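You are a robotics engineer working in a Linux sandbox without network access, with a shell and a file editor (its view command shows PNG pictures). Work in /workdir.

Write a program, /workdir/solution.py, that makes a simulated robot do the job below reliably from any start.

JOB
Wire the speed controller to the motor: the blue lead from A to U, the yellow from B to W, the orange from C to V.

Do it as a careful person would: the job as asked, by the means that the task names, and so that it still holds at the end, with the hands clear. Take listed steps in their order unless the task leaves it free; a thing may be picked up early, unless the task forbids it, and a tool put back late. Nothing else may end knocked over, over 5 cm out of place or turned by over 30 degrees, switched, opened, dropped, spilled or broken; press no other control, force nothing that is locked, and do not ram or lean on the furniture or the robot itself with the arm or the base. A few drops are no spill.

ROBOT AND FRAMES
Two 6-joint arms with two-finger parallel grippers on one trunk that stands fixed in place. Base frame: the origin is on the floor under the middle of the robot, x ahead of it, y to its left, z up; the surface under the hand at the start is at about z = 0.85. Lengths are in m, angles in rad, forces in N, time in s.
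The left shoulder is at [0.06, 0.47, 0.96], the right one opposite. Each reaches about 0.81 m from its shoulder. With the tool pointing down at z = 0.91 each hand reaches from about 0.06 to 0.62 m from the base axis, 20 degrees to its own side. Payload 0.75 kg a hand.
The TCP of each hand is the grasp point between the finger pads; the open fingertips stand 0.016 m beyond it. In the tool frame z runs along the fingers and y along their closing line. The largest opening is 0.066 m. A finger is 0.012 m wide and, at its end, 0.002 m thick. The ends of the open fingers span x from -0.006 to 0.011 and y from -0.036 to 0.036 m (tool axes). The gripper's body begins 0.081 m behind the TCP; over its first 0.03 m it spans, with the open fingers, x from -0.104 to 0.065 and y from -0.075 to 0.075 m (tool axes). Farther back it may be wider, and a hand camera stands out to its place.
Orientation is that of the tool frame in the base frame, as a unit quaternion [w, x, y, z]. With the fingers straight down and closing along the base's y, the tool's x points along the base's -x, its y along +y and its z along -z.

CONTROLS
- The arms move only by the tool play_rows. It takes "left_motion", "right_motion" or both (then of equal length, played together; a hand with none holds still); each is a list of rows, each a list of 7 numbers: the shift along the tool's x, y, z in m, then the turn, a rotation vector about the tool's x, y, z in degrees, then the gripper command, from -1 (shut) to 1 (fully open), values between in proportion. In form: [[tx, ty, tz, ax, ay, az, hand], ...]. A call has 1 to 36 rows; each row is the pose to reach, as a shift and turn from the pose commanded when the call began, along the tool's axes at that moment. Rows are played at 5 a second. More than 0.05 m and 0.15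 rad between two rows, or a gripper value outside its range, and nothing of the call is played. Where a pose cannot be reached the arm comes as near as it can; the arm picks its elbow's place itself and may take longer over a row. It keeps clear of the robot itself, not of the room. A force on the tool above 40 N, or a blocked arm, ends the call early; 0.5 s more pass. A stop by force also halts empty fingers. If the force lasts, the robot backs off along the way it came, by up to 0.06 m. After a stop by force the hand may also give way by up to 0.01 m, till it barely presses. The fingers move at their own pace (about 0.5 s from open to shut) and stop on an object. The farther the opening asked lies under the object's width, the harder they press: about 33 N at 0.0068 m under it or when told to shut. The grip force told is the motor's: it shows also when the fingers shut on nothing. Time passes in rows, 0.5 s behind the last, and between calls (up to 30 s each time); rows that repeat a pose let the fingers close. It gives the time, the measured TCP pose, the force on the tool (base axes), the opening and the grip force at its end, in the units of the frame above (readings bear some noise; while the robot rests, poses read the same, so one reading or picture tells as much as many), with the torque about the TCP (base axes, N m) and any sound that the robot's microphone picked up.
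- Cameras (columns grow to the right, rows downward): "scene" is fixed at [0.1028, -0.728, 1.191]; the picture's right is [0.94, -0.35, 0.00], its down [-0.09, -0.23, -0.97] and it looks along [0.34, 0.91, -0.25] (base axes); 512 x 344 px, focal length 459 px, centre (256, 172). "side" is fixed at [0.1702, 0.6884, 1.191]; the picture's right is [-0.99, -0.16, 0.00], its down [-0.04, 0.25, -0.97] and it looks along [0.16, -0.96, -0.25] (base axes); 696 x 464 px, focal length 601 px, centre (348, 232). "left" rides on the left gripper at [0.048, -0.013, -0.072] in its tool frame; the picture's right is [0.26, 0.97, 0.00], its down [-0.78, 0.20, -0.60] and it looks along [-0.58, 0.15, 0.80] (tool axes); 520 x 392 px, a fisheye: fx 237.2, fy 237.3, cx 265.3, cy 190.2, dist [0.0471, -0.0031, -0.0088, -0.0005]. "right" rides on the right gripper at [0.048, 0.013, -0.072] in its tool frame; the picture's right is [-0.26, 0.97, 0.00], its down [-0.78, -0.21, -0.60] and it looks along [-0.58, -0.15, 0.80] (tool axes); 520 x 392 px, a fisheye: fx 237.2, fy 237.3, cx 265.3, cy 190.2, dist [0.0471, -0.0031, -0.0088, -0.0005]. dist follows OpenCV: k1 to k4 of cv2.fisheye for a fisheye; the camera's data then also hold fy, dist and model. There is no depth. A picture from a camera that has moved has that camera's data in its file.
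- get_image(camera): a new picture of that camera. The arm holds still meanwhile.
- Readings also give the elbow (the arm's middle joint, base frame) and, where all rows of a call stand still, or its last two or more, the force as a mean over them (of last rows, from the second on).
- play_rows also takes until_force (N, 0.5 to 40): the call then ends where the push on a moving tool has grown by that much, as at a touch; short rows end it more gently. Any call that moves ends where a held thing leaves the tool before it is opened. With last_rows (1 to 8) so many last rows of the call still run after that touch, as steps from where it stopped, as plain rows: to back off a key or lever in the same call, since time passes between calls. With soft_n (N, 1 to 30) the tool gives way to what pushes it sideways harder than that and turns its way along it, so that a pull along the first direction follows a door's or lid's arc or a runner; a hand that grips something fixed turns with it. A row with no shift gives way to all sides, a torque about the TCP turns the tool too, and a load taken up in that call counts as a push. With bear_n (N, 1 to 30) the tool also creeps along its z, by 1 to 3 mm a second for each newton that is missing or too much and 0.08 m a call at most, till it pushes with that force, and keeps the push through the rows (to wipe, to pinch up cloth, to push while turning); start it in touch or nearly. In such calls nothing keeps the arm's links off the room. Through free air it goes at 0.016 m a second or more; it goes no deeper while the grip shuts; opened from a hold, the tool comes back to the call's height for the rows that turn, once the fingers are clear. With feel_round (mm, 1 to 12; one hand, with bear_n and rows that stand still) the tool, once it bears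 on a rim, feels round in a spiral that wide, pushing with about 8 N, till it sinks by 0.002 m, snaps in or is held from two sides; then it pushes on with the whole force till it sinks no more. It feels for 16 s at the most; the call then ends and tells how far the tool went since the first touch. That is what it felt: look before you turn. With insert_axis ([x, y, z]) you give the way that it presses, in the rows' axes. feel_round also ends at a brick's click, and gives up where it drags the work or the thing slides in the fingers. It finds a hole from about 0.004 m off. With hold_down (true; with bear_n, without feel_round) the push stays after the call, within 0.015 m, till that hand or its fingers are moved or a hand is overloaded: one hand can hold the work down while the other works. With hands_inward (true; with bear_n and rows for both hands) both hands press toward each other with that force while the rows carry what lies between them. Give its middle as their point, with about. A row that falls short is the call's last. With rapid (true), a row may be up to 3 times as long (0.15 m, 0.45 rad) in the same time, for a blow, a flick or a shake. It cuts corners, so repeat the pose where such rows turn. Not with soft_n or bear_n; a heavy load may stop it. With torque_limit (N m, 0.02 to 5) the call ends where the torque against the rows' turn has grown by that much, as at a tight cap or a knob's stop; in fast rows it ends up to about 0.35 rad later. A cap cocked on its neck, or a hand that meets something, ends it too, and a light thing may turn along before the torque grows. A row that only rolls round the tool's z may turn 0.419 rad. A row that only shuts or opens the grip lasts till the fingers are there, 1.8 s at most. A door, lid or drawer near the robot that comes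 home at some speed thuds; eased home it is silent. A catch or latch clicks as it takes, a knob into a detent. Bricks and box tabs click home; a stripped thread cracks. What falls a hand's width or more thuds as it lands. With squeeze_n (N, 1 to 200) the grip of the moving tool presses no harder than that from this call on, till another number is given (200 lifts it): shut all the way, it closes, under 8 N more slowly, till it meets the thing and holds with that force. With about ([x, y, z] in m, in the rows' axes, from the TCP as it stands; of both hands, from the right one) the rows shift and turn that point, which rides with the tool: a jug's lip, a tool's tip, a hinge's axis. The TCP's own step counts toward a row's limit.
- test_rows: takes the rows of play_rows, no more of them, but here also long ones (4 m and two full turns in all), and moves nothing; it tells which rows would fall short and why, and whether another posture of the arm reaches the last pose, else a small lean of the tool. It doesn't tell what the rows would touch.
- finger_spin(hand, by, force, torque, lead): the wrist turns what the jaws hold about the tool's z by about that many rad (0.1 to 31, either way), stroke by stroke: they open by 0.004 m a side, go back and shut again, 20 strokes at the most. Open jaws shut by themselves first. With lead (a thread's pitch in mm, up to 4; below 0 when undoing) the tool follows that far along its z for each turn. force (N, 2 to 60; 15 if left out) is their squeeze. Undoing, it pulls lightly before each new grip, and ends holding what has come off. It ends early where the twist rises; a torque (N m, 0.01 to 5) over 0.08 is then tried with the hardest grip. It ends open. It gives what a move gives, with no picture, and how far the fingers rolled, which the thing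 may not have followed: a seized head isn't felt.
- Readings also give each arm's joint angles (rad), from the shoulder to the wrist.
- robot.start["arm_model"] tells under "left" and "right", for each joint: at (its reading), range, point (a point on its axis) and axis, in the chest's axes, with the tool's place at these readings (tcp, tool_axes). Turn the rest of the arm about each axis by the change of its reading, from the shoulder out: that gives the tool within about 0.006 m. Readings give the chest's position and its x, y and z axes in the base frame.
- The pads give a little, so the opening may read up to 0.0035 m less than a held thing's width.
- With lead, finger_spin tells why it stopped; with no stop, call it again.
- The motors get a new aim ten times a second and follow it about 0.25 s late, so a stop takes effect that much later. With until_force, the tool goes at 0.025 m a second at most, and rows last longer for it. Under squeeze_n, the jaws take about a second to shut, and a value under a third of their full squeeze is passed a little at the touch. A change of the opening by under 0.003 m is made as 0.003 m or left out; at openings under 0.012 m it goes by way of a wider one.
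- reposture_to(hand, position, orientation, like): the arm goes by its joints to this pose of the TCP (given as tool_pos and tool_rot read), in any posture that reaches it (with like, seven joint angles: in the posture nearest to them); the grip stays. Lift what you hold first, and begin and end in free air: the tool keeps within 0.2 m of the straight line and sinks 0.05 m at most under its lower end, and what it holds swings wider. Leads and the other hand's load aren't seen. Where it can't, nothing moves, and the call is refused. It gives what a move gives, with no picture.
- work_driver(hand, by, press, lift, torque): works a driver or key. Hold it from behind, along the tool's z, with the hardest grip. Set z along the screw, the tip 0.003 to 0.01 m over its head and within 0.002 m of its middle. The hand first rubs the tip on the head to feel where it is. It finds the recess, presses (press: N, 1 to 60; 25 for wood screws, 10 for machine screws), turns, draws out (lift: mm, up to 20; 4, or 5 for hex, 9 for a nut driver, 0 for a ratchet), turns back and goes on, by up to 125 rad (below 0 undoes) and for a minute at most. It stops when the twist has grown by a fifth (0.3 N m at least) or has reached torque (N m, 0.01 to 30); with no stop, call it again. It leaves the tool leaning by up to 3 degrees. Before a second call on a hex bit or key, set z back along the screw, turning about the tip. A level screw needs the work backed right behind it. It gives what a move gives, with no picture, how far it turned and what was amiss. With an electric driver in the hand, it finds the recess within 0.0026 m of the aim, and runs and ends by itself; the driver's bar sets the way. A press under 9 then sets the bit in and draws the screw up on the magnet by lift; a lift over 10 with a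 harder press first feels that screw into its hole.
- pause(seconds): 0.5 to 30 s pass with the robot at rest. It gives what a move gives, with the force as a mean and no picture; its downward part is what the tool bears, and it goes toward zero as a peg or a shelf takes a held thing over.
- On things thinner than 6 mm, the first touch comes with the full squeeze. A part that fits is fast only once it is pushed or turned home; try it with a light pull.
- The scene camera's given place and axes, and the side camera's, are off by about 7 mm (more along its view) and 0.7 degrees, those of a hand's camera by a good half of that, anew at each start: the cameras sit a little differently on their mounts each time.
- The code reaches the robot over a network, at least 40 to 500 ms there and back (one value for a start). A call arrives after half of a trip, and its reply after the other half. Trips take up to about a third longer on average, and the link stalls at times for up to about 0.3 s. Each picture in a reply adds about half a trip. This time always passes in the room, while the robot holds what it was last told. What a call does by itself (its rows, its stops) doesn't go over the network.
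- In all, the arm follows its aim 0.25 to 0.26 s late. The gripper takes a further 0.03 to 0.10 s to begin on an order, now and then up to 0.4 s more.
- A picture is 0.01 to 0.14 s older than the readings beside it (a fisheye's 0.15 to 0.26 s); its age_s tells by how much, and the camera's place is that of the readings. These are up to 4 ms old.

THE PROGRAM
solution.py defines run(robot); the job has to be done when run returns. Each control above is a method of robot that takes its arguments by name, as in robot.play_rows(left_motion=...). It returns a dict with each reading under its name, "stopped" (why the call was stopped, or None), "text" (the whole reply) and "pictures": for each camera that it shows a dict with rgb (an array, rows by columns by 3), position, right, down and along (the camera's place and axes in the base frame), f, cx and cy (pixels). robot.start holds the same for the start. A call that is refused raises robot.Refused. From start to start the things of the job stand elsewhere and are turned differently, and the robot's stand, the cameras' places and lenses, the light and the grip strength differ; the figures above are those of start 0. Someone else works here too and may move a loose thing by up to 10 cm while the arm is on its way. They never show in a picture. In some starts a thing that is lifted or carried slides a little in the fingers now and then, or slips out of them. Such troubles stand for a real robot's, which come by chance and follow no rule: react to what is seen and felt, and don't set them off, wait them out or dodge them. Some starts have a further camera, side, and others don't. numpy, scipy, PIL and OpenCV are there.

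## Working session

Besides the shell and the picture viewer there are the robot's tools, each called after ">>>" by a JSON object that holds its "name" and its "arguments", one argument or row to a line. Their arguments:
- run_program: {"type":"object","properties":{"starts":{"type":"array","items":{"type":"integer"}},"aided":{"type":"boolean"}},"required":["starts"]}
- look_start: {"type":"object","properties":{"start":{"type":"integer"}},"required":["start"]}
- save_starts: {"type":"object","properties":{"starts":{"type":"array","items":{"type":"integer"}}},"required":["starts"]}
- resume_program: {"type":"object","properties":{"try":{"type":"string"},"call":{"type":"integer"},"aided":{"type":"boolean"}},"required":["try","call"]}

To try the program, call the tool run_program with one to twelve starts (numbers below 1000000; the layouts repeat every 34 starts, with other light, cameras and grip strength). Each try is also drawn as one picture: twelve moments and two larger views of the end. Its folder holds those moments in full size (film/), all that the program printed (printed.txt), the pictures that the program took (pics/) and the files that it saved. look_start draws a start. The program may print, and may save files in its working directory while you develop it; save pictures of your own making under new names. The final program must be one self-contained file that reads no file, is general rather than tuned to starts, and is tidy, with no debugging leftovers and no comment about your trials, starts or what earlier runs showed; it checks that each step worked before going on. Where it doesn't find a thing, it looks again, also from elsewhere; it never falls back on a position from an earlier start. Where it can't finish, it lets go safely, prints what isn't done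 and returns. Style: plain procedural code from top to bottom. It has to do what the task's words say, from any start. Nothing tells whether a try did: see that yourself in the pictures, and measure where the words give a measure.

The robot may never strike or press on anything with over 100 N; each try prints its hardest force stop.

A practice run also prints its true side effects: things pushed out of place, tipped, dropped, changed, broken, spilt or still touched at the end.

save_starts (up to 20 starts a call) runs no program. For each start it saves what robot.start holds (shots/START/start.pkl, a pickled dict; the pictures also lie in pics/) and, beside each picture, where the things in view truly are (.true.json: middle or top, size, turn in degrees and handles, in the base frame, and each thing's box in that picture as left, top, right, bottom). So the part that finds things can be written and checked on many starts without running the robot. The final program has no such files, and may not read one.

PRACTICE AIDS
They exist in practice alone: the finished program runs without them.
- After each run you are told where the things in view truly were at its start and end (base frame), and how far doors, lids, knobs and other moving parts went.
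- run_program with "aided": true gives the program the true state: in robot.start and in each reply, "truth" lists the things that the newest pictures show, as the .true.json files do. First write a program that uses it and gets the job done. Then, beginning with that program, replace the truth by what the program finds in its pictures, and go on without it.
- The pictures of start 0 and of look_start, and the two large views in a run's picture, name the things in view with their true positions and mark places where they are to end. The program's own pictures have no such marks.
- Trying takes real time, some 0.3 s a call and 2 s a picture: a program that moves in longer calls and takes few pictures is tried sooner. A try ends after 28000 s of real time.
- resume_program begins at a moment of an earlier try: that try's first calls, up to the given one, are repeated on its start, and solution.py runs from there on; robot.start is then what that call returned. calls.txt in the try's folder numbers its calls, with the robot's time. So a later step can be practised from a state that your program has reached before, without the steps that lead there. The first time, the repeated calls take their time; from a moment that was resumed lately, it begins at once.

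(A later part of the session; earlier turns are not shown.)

View /workdir/v/a.png

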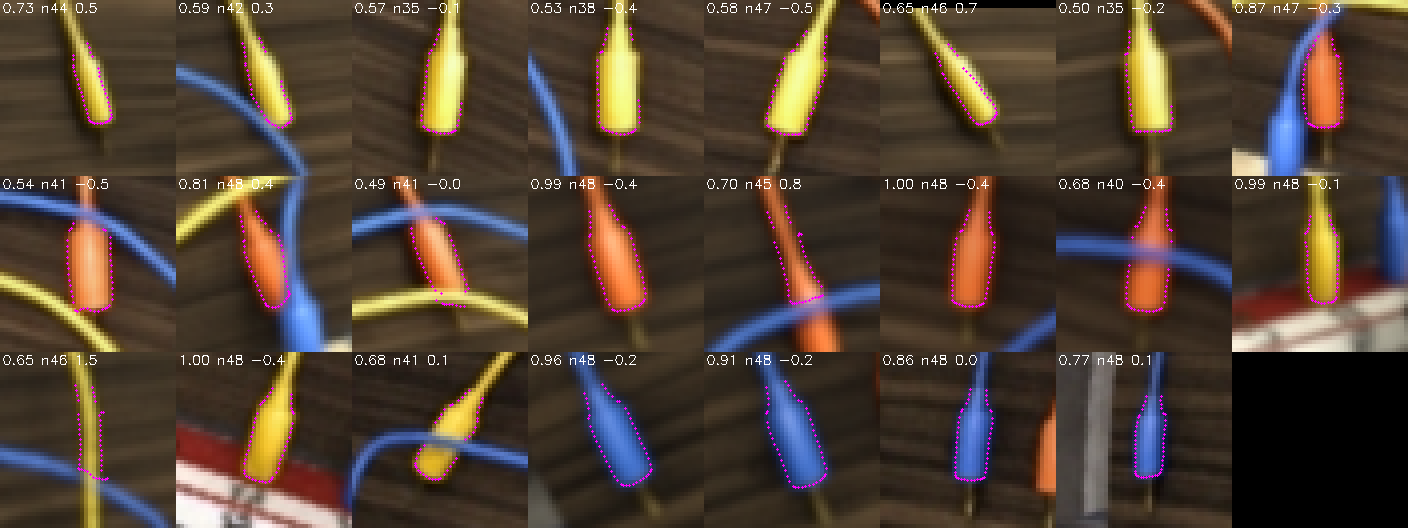

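```bash
cd /workdir && ls && wc -l src/*.py && cat src/a_geometry.py src/b_pictures.py src/c_stand.py
```

```text
G.pkl
MN.pkl
__pycache__
an1.py
an2.py
build.py
crops.py
dev.py
dev_solution.py
ed.py
fing.pkl
fing.py
fing2.py
kin.py
lay.pkl
lay.py
mont.py
old_g_handling.py
per.py
pics
rec.py
runs
shots
show.py
sol.py
solution.py
src
src_v3
src_v4
st1.py
st2.py
st3.pkl
st3.py
st4.pkl
st4.py
st5.py
start0
summ.py
t1.pkl
t1.py
t1.txt
t10.py
t11.py
t12.py
t13.py
t14.py
t15.py
t16.py
t17.py
t18.py
t19.py
t2.py
t20.py
t21.py
t22.py
t3.py
t4.py
t5.py
t6.py
t7.py
t8.py
t9.py
top.py
tr.py
tr.sh
v
vis.py
zoom.py
   90 src/a_geometry.py
  128 src/b_pictures.py
  124 src/c_stand.py
   84 src/d_plugs.py
  244 src/e_arms.py
  126 src/f_looking.py
  121 src/g_planning.py
  204 src/h_handling.py
  115 src/i_wiring.py
 1236 total
from itertools import product

import cv2
import numpy as np
from scipy.linalg import block_diag
from scipy.ndimage import map_coordinates
from scipy.spatial.transform import Rotation

LEADS = {"blue": "AU", "yellow": "BW", "orange": "CV"}
BENCH, SPAN = 0.85, 0.19
X, Y, Z = np.eye(3)


# ------------------------------------------------------------------ geometry

def frame(position=(0, 0, 0), rotation=np.eye(3)):
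    T = np.eye(4)
    T[:3, :3], T[:3, 3] = rotation, position
    return T


def turn(vector):
    return cv2.Rodrigues(np.array(vector, float))[0]


def turn_vector(R):
    return Rotation.from_matrix(R).as_rotvec()


def inverse(T):
    return frame(-T[:3, :3].T @ T[:3, 3], T[:3, :3].T)


def carry(T, points):
    return np.asarray(points, float) @ T[:3, :3].T + T[:3, 3]


def nudged(T, x):
    """T shifted by x[:3] and turned by x[3:], both along its own axes."""
    return T @ frame(x[:3], turn(x[3:]))


def shifted(T, shift):
    return frame(T[:3, 3] + shift, T[:3, :3])


def offset(T, goal):
    """The nudge that takes T to goal."""
    D = inverse(T) @ goal
    return np.r_[D[:3, 3], turn_vector(D[:3, :3])]


def heading(T):
    return np.arctan2(T[1, 0], T[0, 0])


def apart(a, b):
    """The distance between two frames' origins."""
    return np.linalg.norm(a[:3, 3] - b[:3, 3])


def unit(v):
    v = np.asarray(v, float)
    return v / (np.linalg.norm(v, axis=-1, keepdims=True) + 1e-12)


def between(a, b, count, start=0.0, stop=1.0):
    return np.asarray(a) + np.linspace(start, stop, count)[:, None] * np.subtract(b, a)


def slopes(function, x):
    here = function(x)
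    return np.stack([(function(x + 1e-5 * e) - here) / 1e-5 for e in np.eye(len(x))], 1)


def least_squares(residuals, x, prior, scale, rounds=3):
    """Robust Gauss-Newton under a zero-mean prior covariance; gives x and its covariance."""
    information = np.linalg.inv(prior)
    for _ in range(rounds):
        r, J = residuals(x), slopes(residuals, x)
        weight = (1 + (r / scale) ** 2) ** -1.5
        H = J.T @ (J * weight[:, None]) + information
        x = x - np.linalg.solve(H, J.T @ (weight * r) + information @ x)
    return x, np.linalg.inv(H)


def variances(*spreads):
    return np.diag(np.square(np.hstack(spreads)))


# ------------------------------------------------------------------ pictures

HUES = {"blue": (200, 240), "yellow": (37, 66), "orange": (13, 33), "red": (-20, 12)}
CONTRASTS = {"blue": (-1, 0, 1), "yellow": (0.5, 0.5, -1), "orange": (1, 0, -1), "red": (1, -1, 0)}
PURITY = {"blue": 0.3, "yellow": 0.42, "orange": 0.42}

# Outline of one finger in the tool frame, y counted outward from the pad.
TIP_BACK, TIP_FRONT = np.array([0.0051, 0.0006, 0.0218]), np.array([-0.0042, -0.0001, 0.0193])
ROOT_FRONT, KNUCKLE = np.array([-0.0319, 0.0077, -0.055]), np.array([0.0149, 0.0237, -0.0293])
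FINGER_BULGE = KNUCKLE + np.array([[0.004, 0, -0.002], [0.01, 0.004, -0.008], [0.02, 0.05, -0.02],
                                   [0, 0.07, -0.06], [-0.03, 0.03, -0.085]])
FINGER_OUTLINES = ([ROOT_FRONT, TIP_FRONT, TIP_BACK, KNUCKLE, *FINGER_BULGE],
                   [ROOT_FRONT, TIP_FRONT, TIP_BACK, (0.018, 0.006, -0.05)])


def blur(image, sigma):
    return cv2.GaussianBlur(image.astype(np.float32), (0, 0), sigma)


def ramp(value, low, high):
    return np.clip((value - low) / (high - low), 0, 1).astype(np.float32)


def sample(field, pixels, outside=0.0):
    return map_coordinates(field, [pixels[..., 1], pixels[..., 0]], order=1, cval=outside)


def camera_pose(picture):
    axes = np.array([picture["right"], picture["down"], picture["along"]]).T
    return frame(picture["position"], Rotation.from_matrix(axes).as_matrix())


def project(view, points):
    """Fisheye pixels of points that are given in the camera's frame."""
    x, y, z = points[..., 0], points[..., 1], points[..., 2]
    r = np.hypot(x, y) + 1e-12
    angle, k = np.arctan2(r, z), view["dist"]
    s = np.minimum(angle * angle, 2)
    scale = angle * (1 + s * (k[0] + s * (k[1] + s * (k[2] + s * k[3])))) / r
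    return np.stack([view["cx"] + view["f"] * x * scale, view["cy"] + view["fy"] * y * scale], -1)


def prepare(picture, gains):
    """A picture together with the colour maps that the searches use."""
    view = dict(picture)
    rgb = blur(picture["rgb"], 0.6) * np.float32(gains) / 255
    hue, saturation, value = cv2.split(cv2.cvtColor(rgb, cv2.COLOR_RGB2HSV))
    hue = (hue + 60) % 360 - 60
    for name, (low, high) in HUES.items():
        bright = ramp(value, 0.1, 0.2) if name == "red" else ramp(value, 0.28, 0.48)
        view[name] = ramp(hue, low - 3, low + 3) * ramp(-hue, -high - 3, -high + 3) * ramp(saturation, 0.45, 0.6) * bright
    view["pale"] = ramp(rgb.min(2), 0.2, 0.36) * ramp(rgb[..., 0] - rgb[..., 2], -0.12, -0.04) * ramp(-saturation, -0.62, -0.5)
    view["colour"], view["hidden"] = rgb, np.zeros(hue.shape, np.float32)
    return view


def unmasked(view):
    return dict(view, hidden=0 * view["hidden"])


def finger_points(points, side, opening):
    return (np.asarray(points, float) + opening / 2 * Y) * (1, side, 1)


def outline_mask(view, T, corners):
    """The pixels inside a ring of corners that T takes into the camera's frame."""
    path = np.vstack([between(a, b, 12) for a, b in zip(corners, np.roll(corners, -1, 0))])
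    mask = np.zeros(view["hidden"].shape, np.uint8)
    return cv2.fillPoly(mask, [np.round(project(view, carry(T, path))).astype(np.int32)], 1)


def hand_mask(view, mount, opening):
    """The pixels that show the hand itself or lie outside the lens."""
    rows, columns = np.indices(view["hidden"].shape)
    mask = np.hypot(columns - view["cx"], rows - view["cy"]) > 1.07 * view["f"]
    for side in (-1, 1):
        for outline in FINGER_OUTLINES:
            mask |= outline_mask(view, inverse(mount), finger_points(outline, side, opening)) > 0
    return mask.astype(np.float32)


def match_edges(view, T, points, along, outward, field, reach, least):
    """Rows (point, normal, pixel) for the edge points at which the field falls outward within reach."""
    pixels = project(view, carry(T, points))
    normals = unit(project(view, carry(T, points + 1e-4 * along)) - pixels)[:, ::-1] * (1, -1)
    normals *= np.sign(((project(view, carry(T, points + 1e-4 * outward)) - pixels) * normals).sum(1))[:, None]
    steps = np.arange(-reach - 1.25, reach + 1.3, 0.25)
    profile = sample(field, pixels[:, None] + steps[None, :, None] * normals[:, None])
    fall, steps = profile[:, :-10] - profile[:, 10:], steps[5:-5]
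    best = np.argmax(fall * (1 - 0.3 * (steps / reach) ** 2), 1)
    peak = fall[np.arange(len(best)), best]
    weight = np.maximum(fall - 0.6 * peak[:, None], 0) * (np.abs(steps - steps[best, None]) < 2.1) + 1e-12
    found = pixels + (weight @ steps / weight.sum(1))[:, None] * normals
    good = (peak > least) & (best > 0) & (best < len(steps) - 1)
    for step in (-2.5, 2.5):
        good &= sample(view["hidden"], found + step * normals, 1.0) < 0.1
    return np.hstack([points, normals, found])[good]


def misfit(view, T, rows):
    return ((project(view, carry(T, rows[:, :3])) - rows[:, 5:7]) * rows[:, 3:5]).sum(1)


def match_fingers(view, mount, reach):
    """Rows that tie the fingers' outlines to a picture with a light background."""
    darkness = -np.log(view["colour"].max(2) + 0.12) if reach > 5 else -view["colour"].max(2)
    rows = []
    for side in (-1, 1):
        knuckle, back, front, root = finger_points([KNUCKLE, TIP_BACK, TIP_FRONT, ROOT_FRONT], side, view["opening"])
        edges = [(knuckle, back, between(knuckle, back, 14, 0.2, 0.93), X)]
        if side * mount[1, 3] < 0 or view["opening"] > 0.05:
            edges += [(back, front, between(back, front, 4, 0.25, 0.75), Z - side * Y),
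                      (front, root, between(front, root, 16, 0.06, 0.95), -side * Y)]
        for a, b, points, outward in edges:
            rows.append(match_edges(view, inverse(mount), points, unit(b - a), outward, darkness, reach, 0.1))
    return np.vstack(rows)


def fit_mount(views, mount):
    """Where the camera sits on the hand, and the share of outline points that agree."""
    x = np.zeros(6)
    for reach in (22, 14, 8, 4, 3):
        matches = [match_fingers(view, nudged(mount, x), reach) for view in views]
        residuals = lambda x: np.hstack([misfit(v, inverse(nudged(mount, x)), m) for v, m in zip(views, matches)]) / 0.5
        x, _ = least_squares(residuals, x, variances([0.004] * 3, [0.007] * 3), reach / 1.5)
    return nudged(mount, x), (np.abs(residuals(x)) < 2).sum() / (55 * len(views))


# ------------------------------------------------------------------ the test stand
# Its frame: origin on the bench under the middle of the socket faces, x into them, y to the left, z up.

SOCKETS = {name: np.array([0, y, 0.032]) for name, y in zip("ABCUVW", (0.122, 0.086, 0.05, -0.05, -0.086, -0.122))}
INNER, OUTER, FOOT, TOP, BLOCK_DEPTH = 0.0308, 0.1412, 0.0141, 0.058, 0.0225
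LABEL_LOW, LABEL_HIGH = 0.0416, 0.0563

# Straight edges: the two ends, the outward side, and the mix of red, green and blue that falls there.
STAND_EDGES = [
    ((0, INNER, LABEL_LOW), (0, OUTER, LABEL_LOW), -Z, (0, 1, 0)),
    ((0, INNER, LABEL_HIGH), (0, OUTER, LABEL_HIGH), Z, (0, 1, 0)),
    ((0.022, INNER, TOP), (0.022, OUTER, TOP), X, (0, 1, 0)),
    ((0, INNER, FOOT), (0, OUTER, FOOT), -Z, CONTRASTS["red"]),
    ((0, INNER, FOOT), (0, INNER, LABEL_LOW), -Y, CONTRASTS["red"]),
    ((0, OUTER, FOOT), (0, OUTER, LABEL_LOW), Y, CONTRASTS["red"]),
    ((0, -INNER, FOOT), (0, -OUTER, FOOT), -Z, (1, 0, 0)),
    ((BLOCK_DEPTH, -INNER, TOP), (BLOCK_DEPTH, -OUTER, TOP), X, (1, 0, 0)),
    ((0, -INNER, FOOT), (0, -INNER, TOP), Y, (1, 0, 0)),
    ((0, -OUTER, FOOT), (0, -OUTER, TOP), -Y, (1, 0, 0))]


def stand_patches():
    """Points on and round the stand, each with how much red and how much pale speak for it there."""
    rows = [(*centre, -2, -2) for centre in SOCKETS.values()]
    for y in np.arange(0.036, 0.14, 0.009):
        rows += [(0, y, 0.019, 1, -1), (0, y, 0.024, 1, -1), (0, y, 0.039, 0.5, -0.5), (0, -y, 0.019, -1, 1),
                 (0, -y, 0.024, -1, 1), (0, -y, 0.040, -1, 1), (0.034, -y, TOP, -0.5, -0.5)]
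        for side in (-y, y):
            rows += [(0, side, 0.046, -1, 1), (0, side, 0.054, -1, 1), (0.01, side, TOP, -1, 1),
                     (0, side, 0.008, -1, -1), (-0.012, side, 0, -1, -1)]
    for z in np.arange(0.016, 0.054, 0.005):
        rows += [(0, y, z, -1, -1) for y in (-0.152, -0.145, -0.018, 0.018, 0.145, 0.152)]
    return np.array(rows)


STAND_PATCHES = stand_patches()


def patch_values(view, field, poses, points):
    """The field at these points for each of many poses, nought where they are hidden."""
    poses, points = poses.astype(np.float32), points.astype(np.float32)
    pixels = project(view, points @ poses[:, :3, :3].transpose(0, 2, 1) + poses[:, None, :3, 3])
    return cv2.remap(field * (1 - view["hidden"]), pixels.astype(np.float32), None, cv2.INTER_LINEAR)


def stand_scores(view, poses, smooth):
    """How well the stand's colours fit at each pose in the camera: 1 for a perfect view of all of it."""
    fields = {3: blur(view["red"], smooth), 4: blur(view["pale"], smooth)}
    total = sum(patch_values(view, field, poses, STAND_PATCHES[:, :3]) @ STAND_PATCHES[:, k] for k, field in fields.items())
    return total / np.maximum(STAND_PATCHES[:, 3:], 0).sum()


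def frames(x):
    poses = np.tile(np.eye(4), (len(x), 1, 1))
    poses[:, :3, 3], poses[:, :3, :3] = x[:, :3], Rotation.from_rotvec(x[:, 3:]).as_matrix()
    return poses


def search(score, prior, counts):
    """The nudge with the best score(nudges, smooth), by random search in a shrinking cloud."""
    random, root = np.random.default_rng(0), np.linalg.cholesky(prior)
    seeds = np.zeros((1, 6))
    for count, size, smooth in zip(counts, (1.3, 0.4, 0.25, 0.12, 0.06), (3, 2.5, 2, 1.5, 1)):
        z = np.vstack([seeds, seeds[random.integers(len(seeds), size=count)] + size * random.normal(size=(count, 6))])
        scores = score(z @ root.T, smooth)
        order = np.argsort(0.004 * (z ** 2).sum(1) - scores)
        seeds = z[order[:15]]
    return root @ seeds[0], scores[order[0]]


def match_socket(view, T, centre, reach):
    """The pixel at which a socket shows, searched within reach (m) on its face, or None."""
    cell, half = 0.00025, 30
    span = half + int(reach / cell)
    across, up = np.meshgrid(*[np.arange(-span, span + 1) * cell] * 2)
    pixels = project(view, carry(T, centre + np.stack([0 * up, across, up], -1)))
    shown, patch = sample(view["hidden"], pixels, 1.0) < 0.1, sample(view["colour"][..., 0], pixels)
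    radius = np.hypot(across, up)[span - half:span + half + 1, span - half:span + half + 1]
    pattern = np.select([radius < 0.0022, radius < 0.0032, radius < 0.0041, radius < 0.0062], [0.05, 0.85, 0.1, 0.45], 1.0)
    pixel_size, disc = np.linalg.norm(carry(T, centre)) / view["f"] / cell, np.float32(radius < 0.0075)
    best, found = 0.6, None
    for soft in (0.8, 1.4):
        scores = cv2.matchTemplate(patch, blur(pattern, soft * pixel_size), cv2.TM_CCOEFF_NORMED, mask=disc)
        scores = np.nan_to_num(scores, posinf=0, neginf=0)
        row, column = np.unravel_index(scores.argmax(), scores.shape)
        inside = 0 < min(row, column) and max(row, column) < len(scores) - 1
        whole = shown[row:row + 2 * half + 1, column:column + 2 * half + 1][radius < 0.0062].mean() > 0.97
        if inside and whole and scores[row, column] > best:
            fine = [(a - c) / (2 * (a - 2 * b + c) - 1e-9) for a, b, c in
                    (scores[row, column - 1:column + 2], scores[row - 1:row + 2, column])]
            spot = centre + cell * np.array([0, column + fine[0] + half - span, row + fine[1] + half - span])
            best, found = scores[row, column], project(view, carry(T, spot))
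    return found


def match_stand(view, T, reach, taken):
    """Rows that tie the stand's edges and free sockets to the picture, and how many might have."""
    eye, rows, possible = inverse(T)[:3, 3], [np.zeros((0, 7))], 0
    for a, b, outward, mix in STAND_EDGES:
        if outward[1] and (eye - a) @ outward > -0.003 or outward[0] and eye[2] < TOP + 0.03:
            continue
        count = int(np.linalg.norm(np.subtract(b, a)) / 0.005)
        points = between(a, b, count, 0.6 / count, 1 - 0.6 / count)
        possible += (sample(view["hidden"], project(view, carry(T, points)), 1.0) < 0.1).sum()
        field = view["colour"] @ np.float32(mix)
        rows.append(match_edges(view, T, points, unit(np.subtract(b, a)), outward, field, reach, 0.06))
    for name, centre in SOCKETS.items():
        pixel = None if name in taken else match_socket(view, T, centre, 0.0007 * reach + 0.0005)
        if pixel is not None:
            rows.append([[*centre, 2.5, 0, *pixel], [*centre, 0, 2.5, *pixel]])
    return np.vstack(rows), possible


def fit_stand(view, guess, prior, x, taken):
    """Refines the nudge x of the stand's guessed pose in the camera.

    Gives it with its covariance, the number of points that agree and the number that might have."""
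    for reach in (7, 4, 2.5, 2):
        rows, possible = match_stand(view, nudged(guess, x), reach, taken)
        residuals = lambda x: misfit(view, nudged(guess, x), rows) / 0.7
        x, covariance = least_squares(residuals, x, prior, reach / 1.4)
    return x, covariance, (np.abs(residuals(x)) < 1.5).sum(), possible
```

```bash
cd /workdir && cat src/d_plugs.py src/e_arms.py
```

```text
# ------------------------------------------------------------------ plugs
# A plug's frame: origin in the middle of the shoulder that meets the socket, x along the pin.

PIN, BODY, RADIUS = 0.015, 0.0242, 0.00625
CONE, CONE_WIDE, CONE_NARROW = 0.0093, 0.0045, 0.0027


def plug_outline(eye):
    """Points of the plug's outline as seen from eye, with the outline's direction and outward side at each."""
    facing, distance = np.arctan2(eye[2], eye[1]), np.hypot(eye[1], eye[2])
    ring = lambda angle: np.array([0, np.cos(facing + angle), np.sin(facing + angle)])
    rows = []
    for side in (-1, 1):
        for x0, r0, x1, r1, count in ((0, RADIUS, -BODY, RADIUS, 12), (-BODY, CONE_WIDE, -BODY - CONE, CONE_NARROW, 4)):
            grazing = ring(side * np.arccos(np.clip((r0 + (r1 - r0) / (x1 - x0) * (eye[0] - x0)) / distance, -1, 1)))
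            a, b = x0 * X + r0 * grazing, x1 * X + r1 * grazing
            rows += [(*p, *unit(b - a), *grazing) for p in between(a, b, count, 0.35 if x0 else 0.06, 0.92)]
        for x, outward, angles in ((0, X, (0.1, 0.3, 0.5, 0.7, 0.9, 1.1)), (-BODY, -X, (0.95, 1.15))):
            for angle in angles:
                angle = side * (np.pi - angle if (eye[0] - x) * outward[0] > 0 else angle)
                rows.append((*(x * X + RADIUS * ring(angle)), *ring(angle + np.pi / 2), *outward))
    return np.split(np.array(rows), 3, 1)


def match_plug(view, colour, plug, reach):
    """Rows that tie the plug's outline to the picture; its colour has to show inside them, in light or in shadow."""
    T = inverse(view["eye"]) @ plug
    contrast, brightness = view["colour"] @ np.float32(CONTRASTS[colour]), view["colour"].max(2)
    near = ramp(-np.linalg.norm(T[:3, 3]), -0.2, -0.12)
    field = contrast / (near * (brightness - 0.6) + 1)
    rows = match_edges(unmasked(view), T, *plug_outline(inverse(T)[:3, 3]), field, reach, 0.035)
    inside = rows[:, 5:7] - 2.5 * rows[:, 3:5]
    return rows[sample(contrast, inside) > 0.02 + PURITY[colour] * sample(brightness, inside)]


def fit_plug(view, colour, guess, prior, start=np.zeros(6)):
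    """The plug's pose from its outline, and the share of points that agree. Blur and shade may swell or thin the outline."""
    x, prior = np.r_[start, 0], block_diag(prior, 0.02 if apart(view["eye"], guess) < 0.12 else 0.1)
    for reach in (6, 4, 2.5, 2):
        rows = match_plug(view, colour, nudged(guess, x[:6]), reach)
        residuals = lambda x: (misfit(view, inverse(view["eye"]) @ nudged(guess, x[:6]), rows) + x[6]) / 0.7
        x, _ = least_squares(residuals, x, prior, reach / 1.4)
    return nudged(guess, x[:6]), (np.abs(residuals(x)) < 1.5).sum() / 48


# Points in and round a plug, each with how much the lead's colour there speaks for it.
PLUG_PATCHES = np.array([(x, y, 0, 1) for x in (-0.003, -0.008, -0.012, -0.016, -0.021) for y in (-0.0035, 0, 0.0035)]
                        + [(x, 0, 0, 2) for x in (-0.027, -0.031, -0.035, -0.039)]
                        + [(x, y, 0, -1) for x in (-0.004, -0.012, -0.02) for y in (-0.011, 0.011)]
                        + [(x, y, 0, -1) for x in (-0.032, -0.038) for y in (-0.0075, 0.0075)]
                        + [(x, y, 0, -1.5) for x in (0.008, 0.012) for y in (-0.003, 0, 0.003)])
LYING = variances(0.004, 0.004, 0.002, 1e-4, 0.04, 0.15)
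MAP_CELL, MAP_CORNER, MAP_SHAPE = 0.001, np.array([0.08, -0.45]), (620, 1150)


def plug_scores(view, colour, poses):
    values = patch_values(view, view[colour], inverse(view["eye"]) @ poses, PLUG_PATCHES[:, :3])
    return values @ PLUG_PATCHES[:, 3] / np.maximum(PLUG_PATCHES[:, 3], 0).sum()


def bench_pixels(view, height):
    """For each cell of the bench's map, the pixel that shows the point at this height above it."""
    cells = np.stack(np.indices(MAP_SHAPE, np.float32), -1) * np.float32(MAP_CELL) + np.float32(MAP_CORNER)
    T = inverse(view["eye"]).astype(np.float32)
    return project(view, cells @ T[:3, :2].T + np.float32(carry(T, (0, 0, BENCH + height)))).astype(np.float32)


def lying_plugs(view, colour):
    """The plugs of this colour that the view shows lying on the bench, as (pose, quality)."""
    grid = np.meshgrid(np.arange(-6, 7, 2) / 1000, np.arange(-6, 7, 2) / 1000, np.arange(0, 6.28, 0.13))
    trials = frames(np.insert(np.stack(grid, -1).reshape(-1, 3), [2, 2, 2], 0, 1)) @ frame(BODY / 2 * X)
    shown = cv2.remap(view[colour] * (1 - view["hidden"]), bench_pixels(view, RADIUS), None, cv2.INTER_LINEAR)
    blobs, found = blur(shown, 4.5) - 1.2 * blur(shown, 14), []
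    peaks = np.argwhere((blobs == cv2.dilate(blobs, np.ones((21, 21)))) & (blobs > 0.22))
    for peak in sorted(peaks, key=lambda peak: -blobs[tuple(peak)])[:10]:
        poses = frame((*(MAP_CORNER + MAP_CELL * peak), BENCH + RADIUS)) @ trials
        scores = plug_scores(view, colour, poses)
        if scores.max() > 0.55:
            pose, share = fit_plug(view, colour, poses[scores.argmax()], LYING)
            if share > 0.6:
                found.append((pose, share * scores.max()))
    return found


# ------------------------------------------------------------------ arms
# The readings come from the motors, so a Kalman filter tracks what they leave out: for each arm the offsets of the
# joints and of the tool and the joints' slack, and with them the stand's place and heading.

JOINTS = [0, 1, 3, 4, 5, 6]
STIFFNESS = np.array([85.0, 320, 240, 70, 150, 10])
LAG_RISING = np.array([-0.004, 0.003, 0.002, -0.004, -0.006, -0.005])
LAG_FALLING = np.array([0.004, 0.028, 0.018, 0.004, 0.006, 0.005])
SLACK = np.array([0.002, 0.003, 0.003, 0.01, 0.012, 0.01])
ARM_ERRORS = variances([0.01, 0.015, 0.02, 0.04, 0.04, 0.04], [0.003] * 3, [0.025] * 3, SLACK)
FULL_OPENING, MOST_BEND = 0.066, 0.12
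HAND_SPHERES = np.array([[0, 0, 0.008, 0.013], [-0.004, 0, -0.015, 0.022], [-0.008, 0, -0.048, 0.036],
                         [-0.012, -0.055, -0.095, 0.027], [-0.012, 0.055, -0.095, 0.027], [-0.01, 0, -0.1, 0.04],
                         [0, 0, -0.15, 0.04], [-0.078, 0, -0.115, 0.033], [0.05, 0, -0.078, 0.022]])


def read_pose(reading, hand):
    w, x, y, z = reading[hand + "_tool_rot"]
    return frame(reading[hand + "_tool_pos"], Rotation.from_quat([x, y, z, w]).as_matrix())


def new_arm(start, hand, first_state):
    model, pose = start["arm_model"][hand], read_pose(start, hand)
    arm = {"hand": hand, "side": 1 if hand == "left" else -1, "states": first_state + np.arange(18),
           "chest": frame(start["chest position"], Rotation.from_matrix(np.transpose(start["chest axes"])).as_matrix()),
           "rest": frame(model["tcp"], Rotation.from_matrix(np.transpose(model["tool_axes"])).as_matrix()),
           "at": np.array(model["at"])[JOINTS], "range": np.array(model["range"])[JOINTS],
           "points": np.array(model["point"])[JOINTS], "axes": unit(np.array(model["axis"])[JOINTS]),
           "mount": inverse(pose) @ camera_pose(start["pictures"][hand]), "gains": np.ones(3),
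           "lags": np.array([LAG_RISING, LAG_FALLING]), "opening": start[hand + "_grip_width"], "asked": FULL_OPENING}
    arm["q"] = read_joints(arm, start)
    arm["aim"] = arm["q"] - arm["lags"].mean(0)
    arm["command"] = kinematics(arm, arm["aim"])[0]
    return arm


def kinematics(arm, q):
    """The tool's pose, its Jacobian and the joints' places."""
    T, points, axes = arm["chest"], np.empty((6, 3)), np.empty((6, 3))
    for j, (point, axis) in enumerate(zip(arm["points"], arm["axes"])):
        points[j], axes[j] = carry(T, point), T[:3, :3] @ axis
        R = turn(axis * (q[j] - arm["at"][j]))
        T = T @ frame(point - R @ point, R)
    T = T @ arm["rest"]
    return T, np.vstack([np.cross(axes, T[:3, 3] - points).T, axes.T]), points


def inverse_kinematics(arm, goal, q):
    for _ in range(25):
        T, J, _ = kinematics(arm, q)
        error = np.r_[goal[:3, 3] - T[:3, 3], turn_vector(goal[:3, :3] @ T[:3, :3].T)]
        if np.abs(error).max() < 1e-6:
            return q
        step = J.T @ np.linalg.solve(J @ J.T + 1e-6 * np.eye(6), error)
        q = q + step * min(1, 0.5 / np.abs(step).max())
    return None


def tool_pose(cell, arm, q=None, state=None):
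    """Where the tool truly is at the joint readings q."""
    errors = (cell["state"] if state is None else state)[arm["states"]]
    return nudged(kinematics(arm, (arm["q"] if q is None else q) + errors[:6] + errors[12:])[0], errors[6:12])


def stand_pose(cell, state=None):
    x, y, angle = (cell["state"] if state is None else state)[:3]
    return frame((x, y, BENCH), turn(angle * Z))


def joints_for(cell, arm, goal, seed=None, margin=1.0):
    """Joint readings that put the tool truly at goal, well inside the arm's reach, or None."""
    errors = cell["state"][arm["states"]]
    goal = goal @ inverse(nudged(np.eye(4), errors[6:12]))
    if seed is None:
        x, y = goal[:2, 3] - carry(arm["chest"], arm["points"][0])[:2]
        swing, yaw = np.arctan2(y, x), heading(goal) + np.pi
        seed = np.array([-arm["side"] * swing, 0.4, 1.2, 0, 1.5, arm["side"] * (yaw - swing)])
    q = inverse_kinematics(arm, goal, seed)
    if q is None:
        return None
    q = (q - errors[:6] - errors[12:] + np.pi) % (2 * np.pi) - np.pi
    inside = (q > arm["range"][:, 0] + 0.15 * margin).all() and (q < arm["range"][:, 1] - 0.15 * margin).all()
    return q if inside and q[2] > 0.15 + 0.3 * margin and q[4] > 0.15 + 0.2 * margin and abs(q[3]) < 1.9 else None


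def hand_axes(yaw, tilt, roll):
    """Fingers down and closing across the heading yaw; tilt swings them forward and roll to the left."""
    return turn(yaw * Z) @ turn(roll * X) @ turn((np.pi - tilt) * Y)


def other_arm(cell, arm):
    return cell["arms"][arm["side"] > 0]


def hand_spheres(cell, arm, q):
    """Centres and radii of balls that cover the hand and the forearm."""
    elbow, wrist = kinematics(arm, q)[2][[2, 4]]
    centres = np.vstack([carry(tool_pose(cell, arm, q), HAND_SPHERES[:, :3]), between(wrist, elbow, 6)])
    return centres, np.r_[HAND_SPHERES[:, 3], [0.045] * 6]


def gap_between(spheres, others):
    (a, a_radii), (b, b_radii) = spheres, others
    return (np.linalg.norm(a[:, None] - b, axis=2) - a_radii[:, None] - b_radii).min()


def loosen(cell, arm, amount):
    """After a move or a load, less is known of the joints' slack."""
    slack, kept = arm["states"][12:], np.exp(-amount / 0.4)
    cell["state"][slack] *= kept
    cell["covariance"][slack] *= kept
    cell["covariance"][:, slack] *= kept
    cell["covariance"][slack, slack] += (1 - kept ** 2) * SLACK ** 2


def read_joints(arm, reading):
    """The joint readings, refined by the finer reading of the tool's position."""
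    q = np.array(reading[arm["hand"] + "_joint angles"])[JOINTS]
    T, J, _ = kinematics(arm, q)
    return q + J[:3].T @ np.linalg.solve(J[:3] @ J[:3].T + 0.005 * np.eye(3), reading[arm["hand"] + "_tool_pos"] - T[:3, 3])


def take_reading(cell, reading):
    """Keeps what a reply tells. A stop leaves both arms commanded to where they are."""
    cell["heard"] += str(reading.get("heard", ""))
    for arm in cell["arms"]:
        q = read_joints(arm, reading)
        loosen(cell, arm, np.abs(q - arm["q"]).max())
        arm["q"], arm["opening"] = q, reading[arm["hand"] + "_grip_width"]
        arm["load"] = np.r_[reading[arm["hand"] + "_force"], reading[arm["hand"] + "_ft_torque"]]
        if reading["stopped"]:
            arm["aim"], arm["command"] = q, read_pose(reading, arm["hand"])


def play(cell, arm, aims):
    """Commands joint aims, one a row; tells whether all were played."""
    grip = float(np.clip(2 * arm["asked"] / FULL_OPENING - 1, -1, 1))
    for first in range(0, len(aims), 36):
        poses = [kinematics(arm, aim)[0] for aim in aims[first:first + 36]]
        steps = [offset(arm["command"], pose) for pose in poses]
        rows = [[*map(float, step[:3]), *map(float, np.degrees(step[3:])), grip] for step in steps]
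        reading = cell["robot"].play_rows(**{arm["hand"] + "_motion": rows})
        take_reading(cell, reading)
        if reading["stopped"] or "out of reach" in reading["text"]:
            arm["aim"], arm["command"] = arm["q"], read_pose(reading, arm["hand"])
            return False
        arm["aim"], arm["command"] = aims[first + len(poses) - 1], poses[-1]
    return True


def aims_along(arm, path):
    """Joint aims that take the readings along this path, leading each joint by its friction and sag."""
    aims, last, aim = [], arm["q"], arm["aim"]
    for q in path:
        moving = np.abs(q - last) > 0.0004
        goal = np.where(moving, q - np.where(q > last, *arm["lags"]), aim)
        change = np.abs(offset(kinematics(arm, aim)[0], kinematics(arm, goal)[0]))
        count = int(max(np.linalg.norm(change[:3]) / 0.045, np.linalg.norm(change[3:]) / 0.135)) + 1
        aims += list(between(aim, goal, count + 1)[1:])
        last, aim = np.where(moving, q, last), goal
    return aims


def path_to(cell, arm, start, goal, pace):
    """Joint readings from start to goal, with the tool on a straight line, easing in and out."""
    a, b = tool_pose(cell, arm, start), tool_pose(cell, arm, goal)
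    length = max(np.linalg.norm(b[:3, 3] - a[:3, 3]) / pace, np.abs(goal - start).max() / (4 * pace))
    path = []
    for share in np.sin(np.linspace(0, np.pi / 2, int(1.3 * length) + 2)[1:-1]) ** 1.5:
        q = start + share * (goal - start)
        straight = frame(a[:3, 3] + share * (b[:3, 3] - a[:3, 3]), tool_pose(cell, arm, q)[:3, :3])
        better = joints_for(cell, arm, straight, q, margin=0)
        path.append(q if better is None else better)
    return path + [goal]


def move(cell, arm, *goals, pace=0.03, free=True):
    """Takes the tool through these poses; tells whether it went all the way. Free moves teach the joints' lags."""
    path, before = [arm["q"]], arm["q"]
    for goal in goals:
        q = joints_for(cell, arm, goal, margin=0)
        if q is None:
            return False
        path += path_to(cell, arm, path[-1], q, pace)
    aims = aims_along(arm, path[1:])
    if not play(cell, arm, aims + aims[-1:]):
        return False
    last_leg = path[-1] - path[max(0, len(path) - 3)]
    for j in np.flatnonzero((np.abs(last_leg) > 0.001) & free):
        way = int(last_leg[j] < 0)
        surprise = np.clip(arm["q"][j] - arm["aim"][j] - arm["lags"][way, j], -0.012, 0.012)
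        arm["lags"][way, j] += 0.45 * surprise
        arm["lags"][1 - way, j] += 0.15 * surprise * (abs(arm["q"][j] - before[j]) > 0.02)
    return True


def set_opening(cell, arm, opening):
    arm["asked"] = opening
    play(cell, arm, [arm["aim"]] * 3)


def reposture(cell, arm, goal):
    """A free move by the joints, after which the commanded pose is known again."""
    aim = joints_for(cell, arm, goal) - arm["lags"].mean(0)
    command = kinematics(arm, aim)[0]
    x, y, z, w = map(float, Rotation.from_matrix(command[:3, :3]).as_quat())
    like = [float(angle) for angle in np.insert(aim, 2, 0)]
    reading = cell["robot"].reposture_to(hand=arm["hand"], position=command[:3, 3].tolist(), orientation=[w, x, y, z], like=like)
    arm["aim"], arm["command"] = aim, command
    take_reading(cell, reading)


def lean(cell, arm, force, path=None):
    """Bends the soft joints so that the fingertips push with this force, at rest or along a path of close readings.

    The joints' friction is led along the path, or else along the force."""
    path = np.array([arm["q"]] if path is None else path)
    T, J, _ = kinematics(arm, path[0])
    bend = np.clip(J.T @ np.r_[force, np.cross(0.016 * T[:3, 2], force)] / STIFFNESS, -MOST_BEND, MOST_BEND)
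    steps, giving = np.diff([arm["q"], *path], axis=0), np.linalg.solve(J, np.r_[unit(force), 0, 0, 0])
    rising = np.where(np.abs(steps) > 0.0004, steps > 0, np.clip(0.5 + giving, 0, 1))
    aims = path + bend - rising * arm["lags"][0] - (1 - rising) * arm["lags"][1]
    aims = np.clip(aims, arm["range"][:, 0] + 0.1, arm["range"][:, 1] - 0.1)
    way = offset(arm["command"], kinematics(arm, aims[0])[0])
    count = int(max(np.linalg.norm(way[:3]) / 0.01, np.linalg.norm(way[3:]) / 0.1)) + 2
    loosen(cell, arm, 0.15)
    return play(cell, arm, [*between(arm["aim"], aims[0], count)[1:-1], *aims, aims[-1]])


def glide(cell, arm, force, goals):
    """Takes the tool through these close poses, one a row, while it pushes with this force."""
    path = [joints_for(cell, arm, goal, arm["q"], margin=0) for goal in goals]
    return all(q is not None for q in path) and lean(cell, arm, force, path)


def within_reach(cell, arm, pose):
    """This pose, drawn toward the arm's shoulder as far as it takes to reach it."""
    inward = unit((carry(arm["chest"], arm["points"][0]) - pose[:3, 3]) * (1, 1, 0))
    for distance in np.arange(0, 0.2, 0.01):
        if joints_for(cell, arm, shifted(pose, distance * inward), margin=0.4) is not None:
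            return shifted(pose, distance * inward)
    return pose
```

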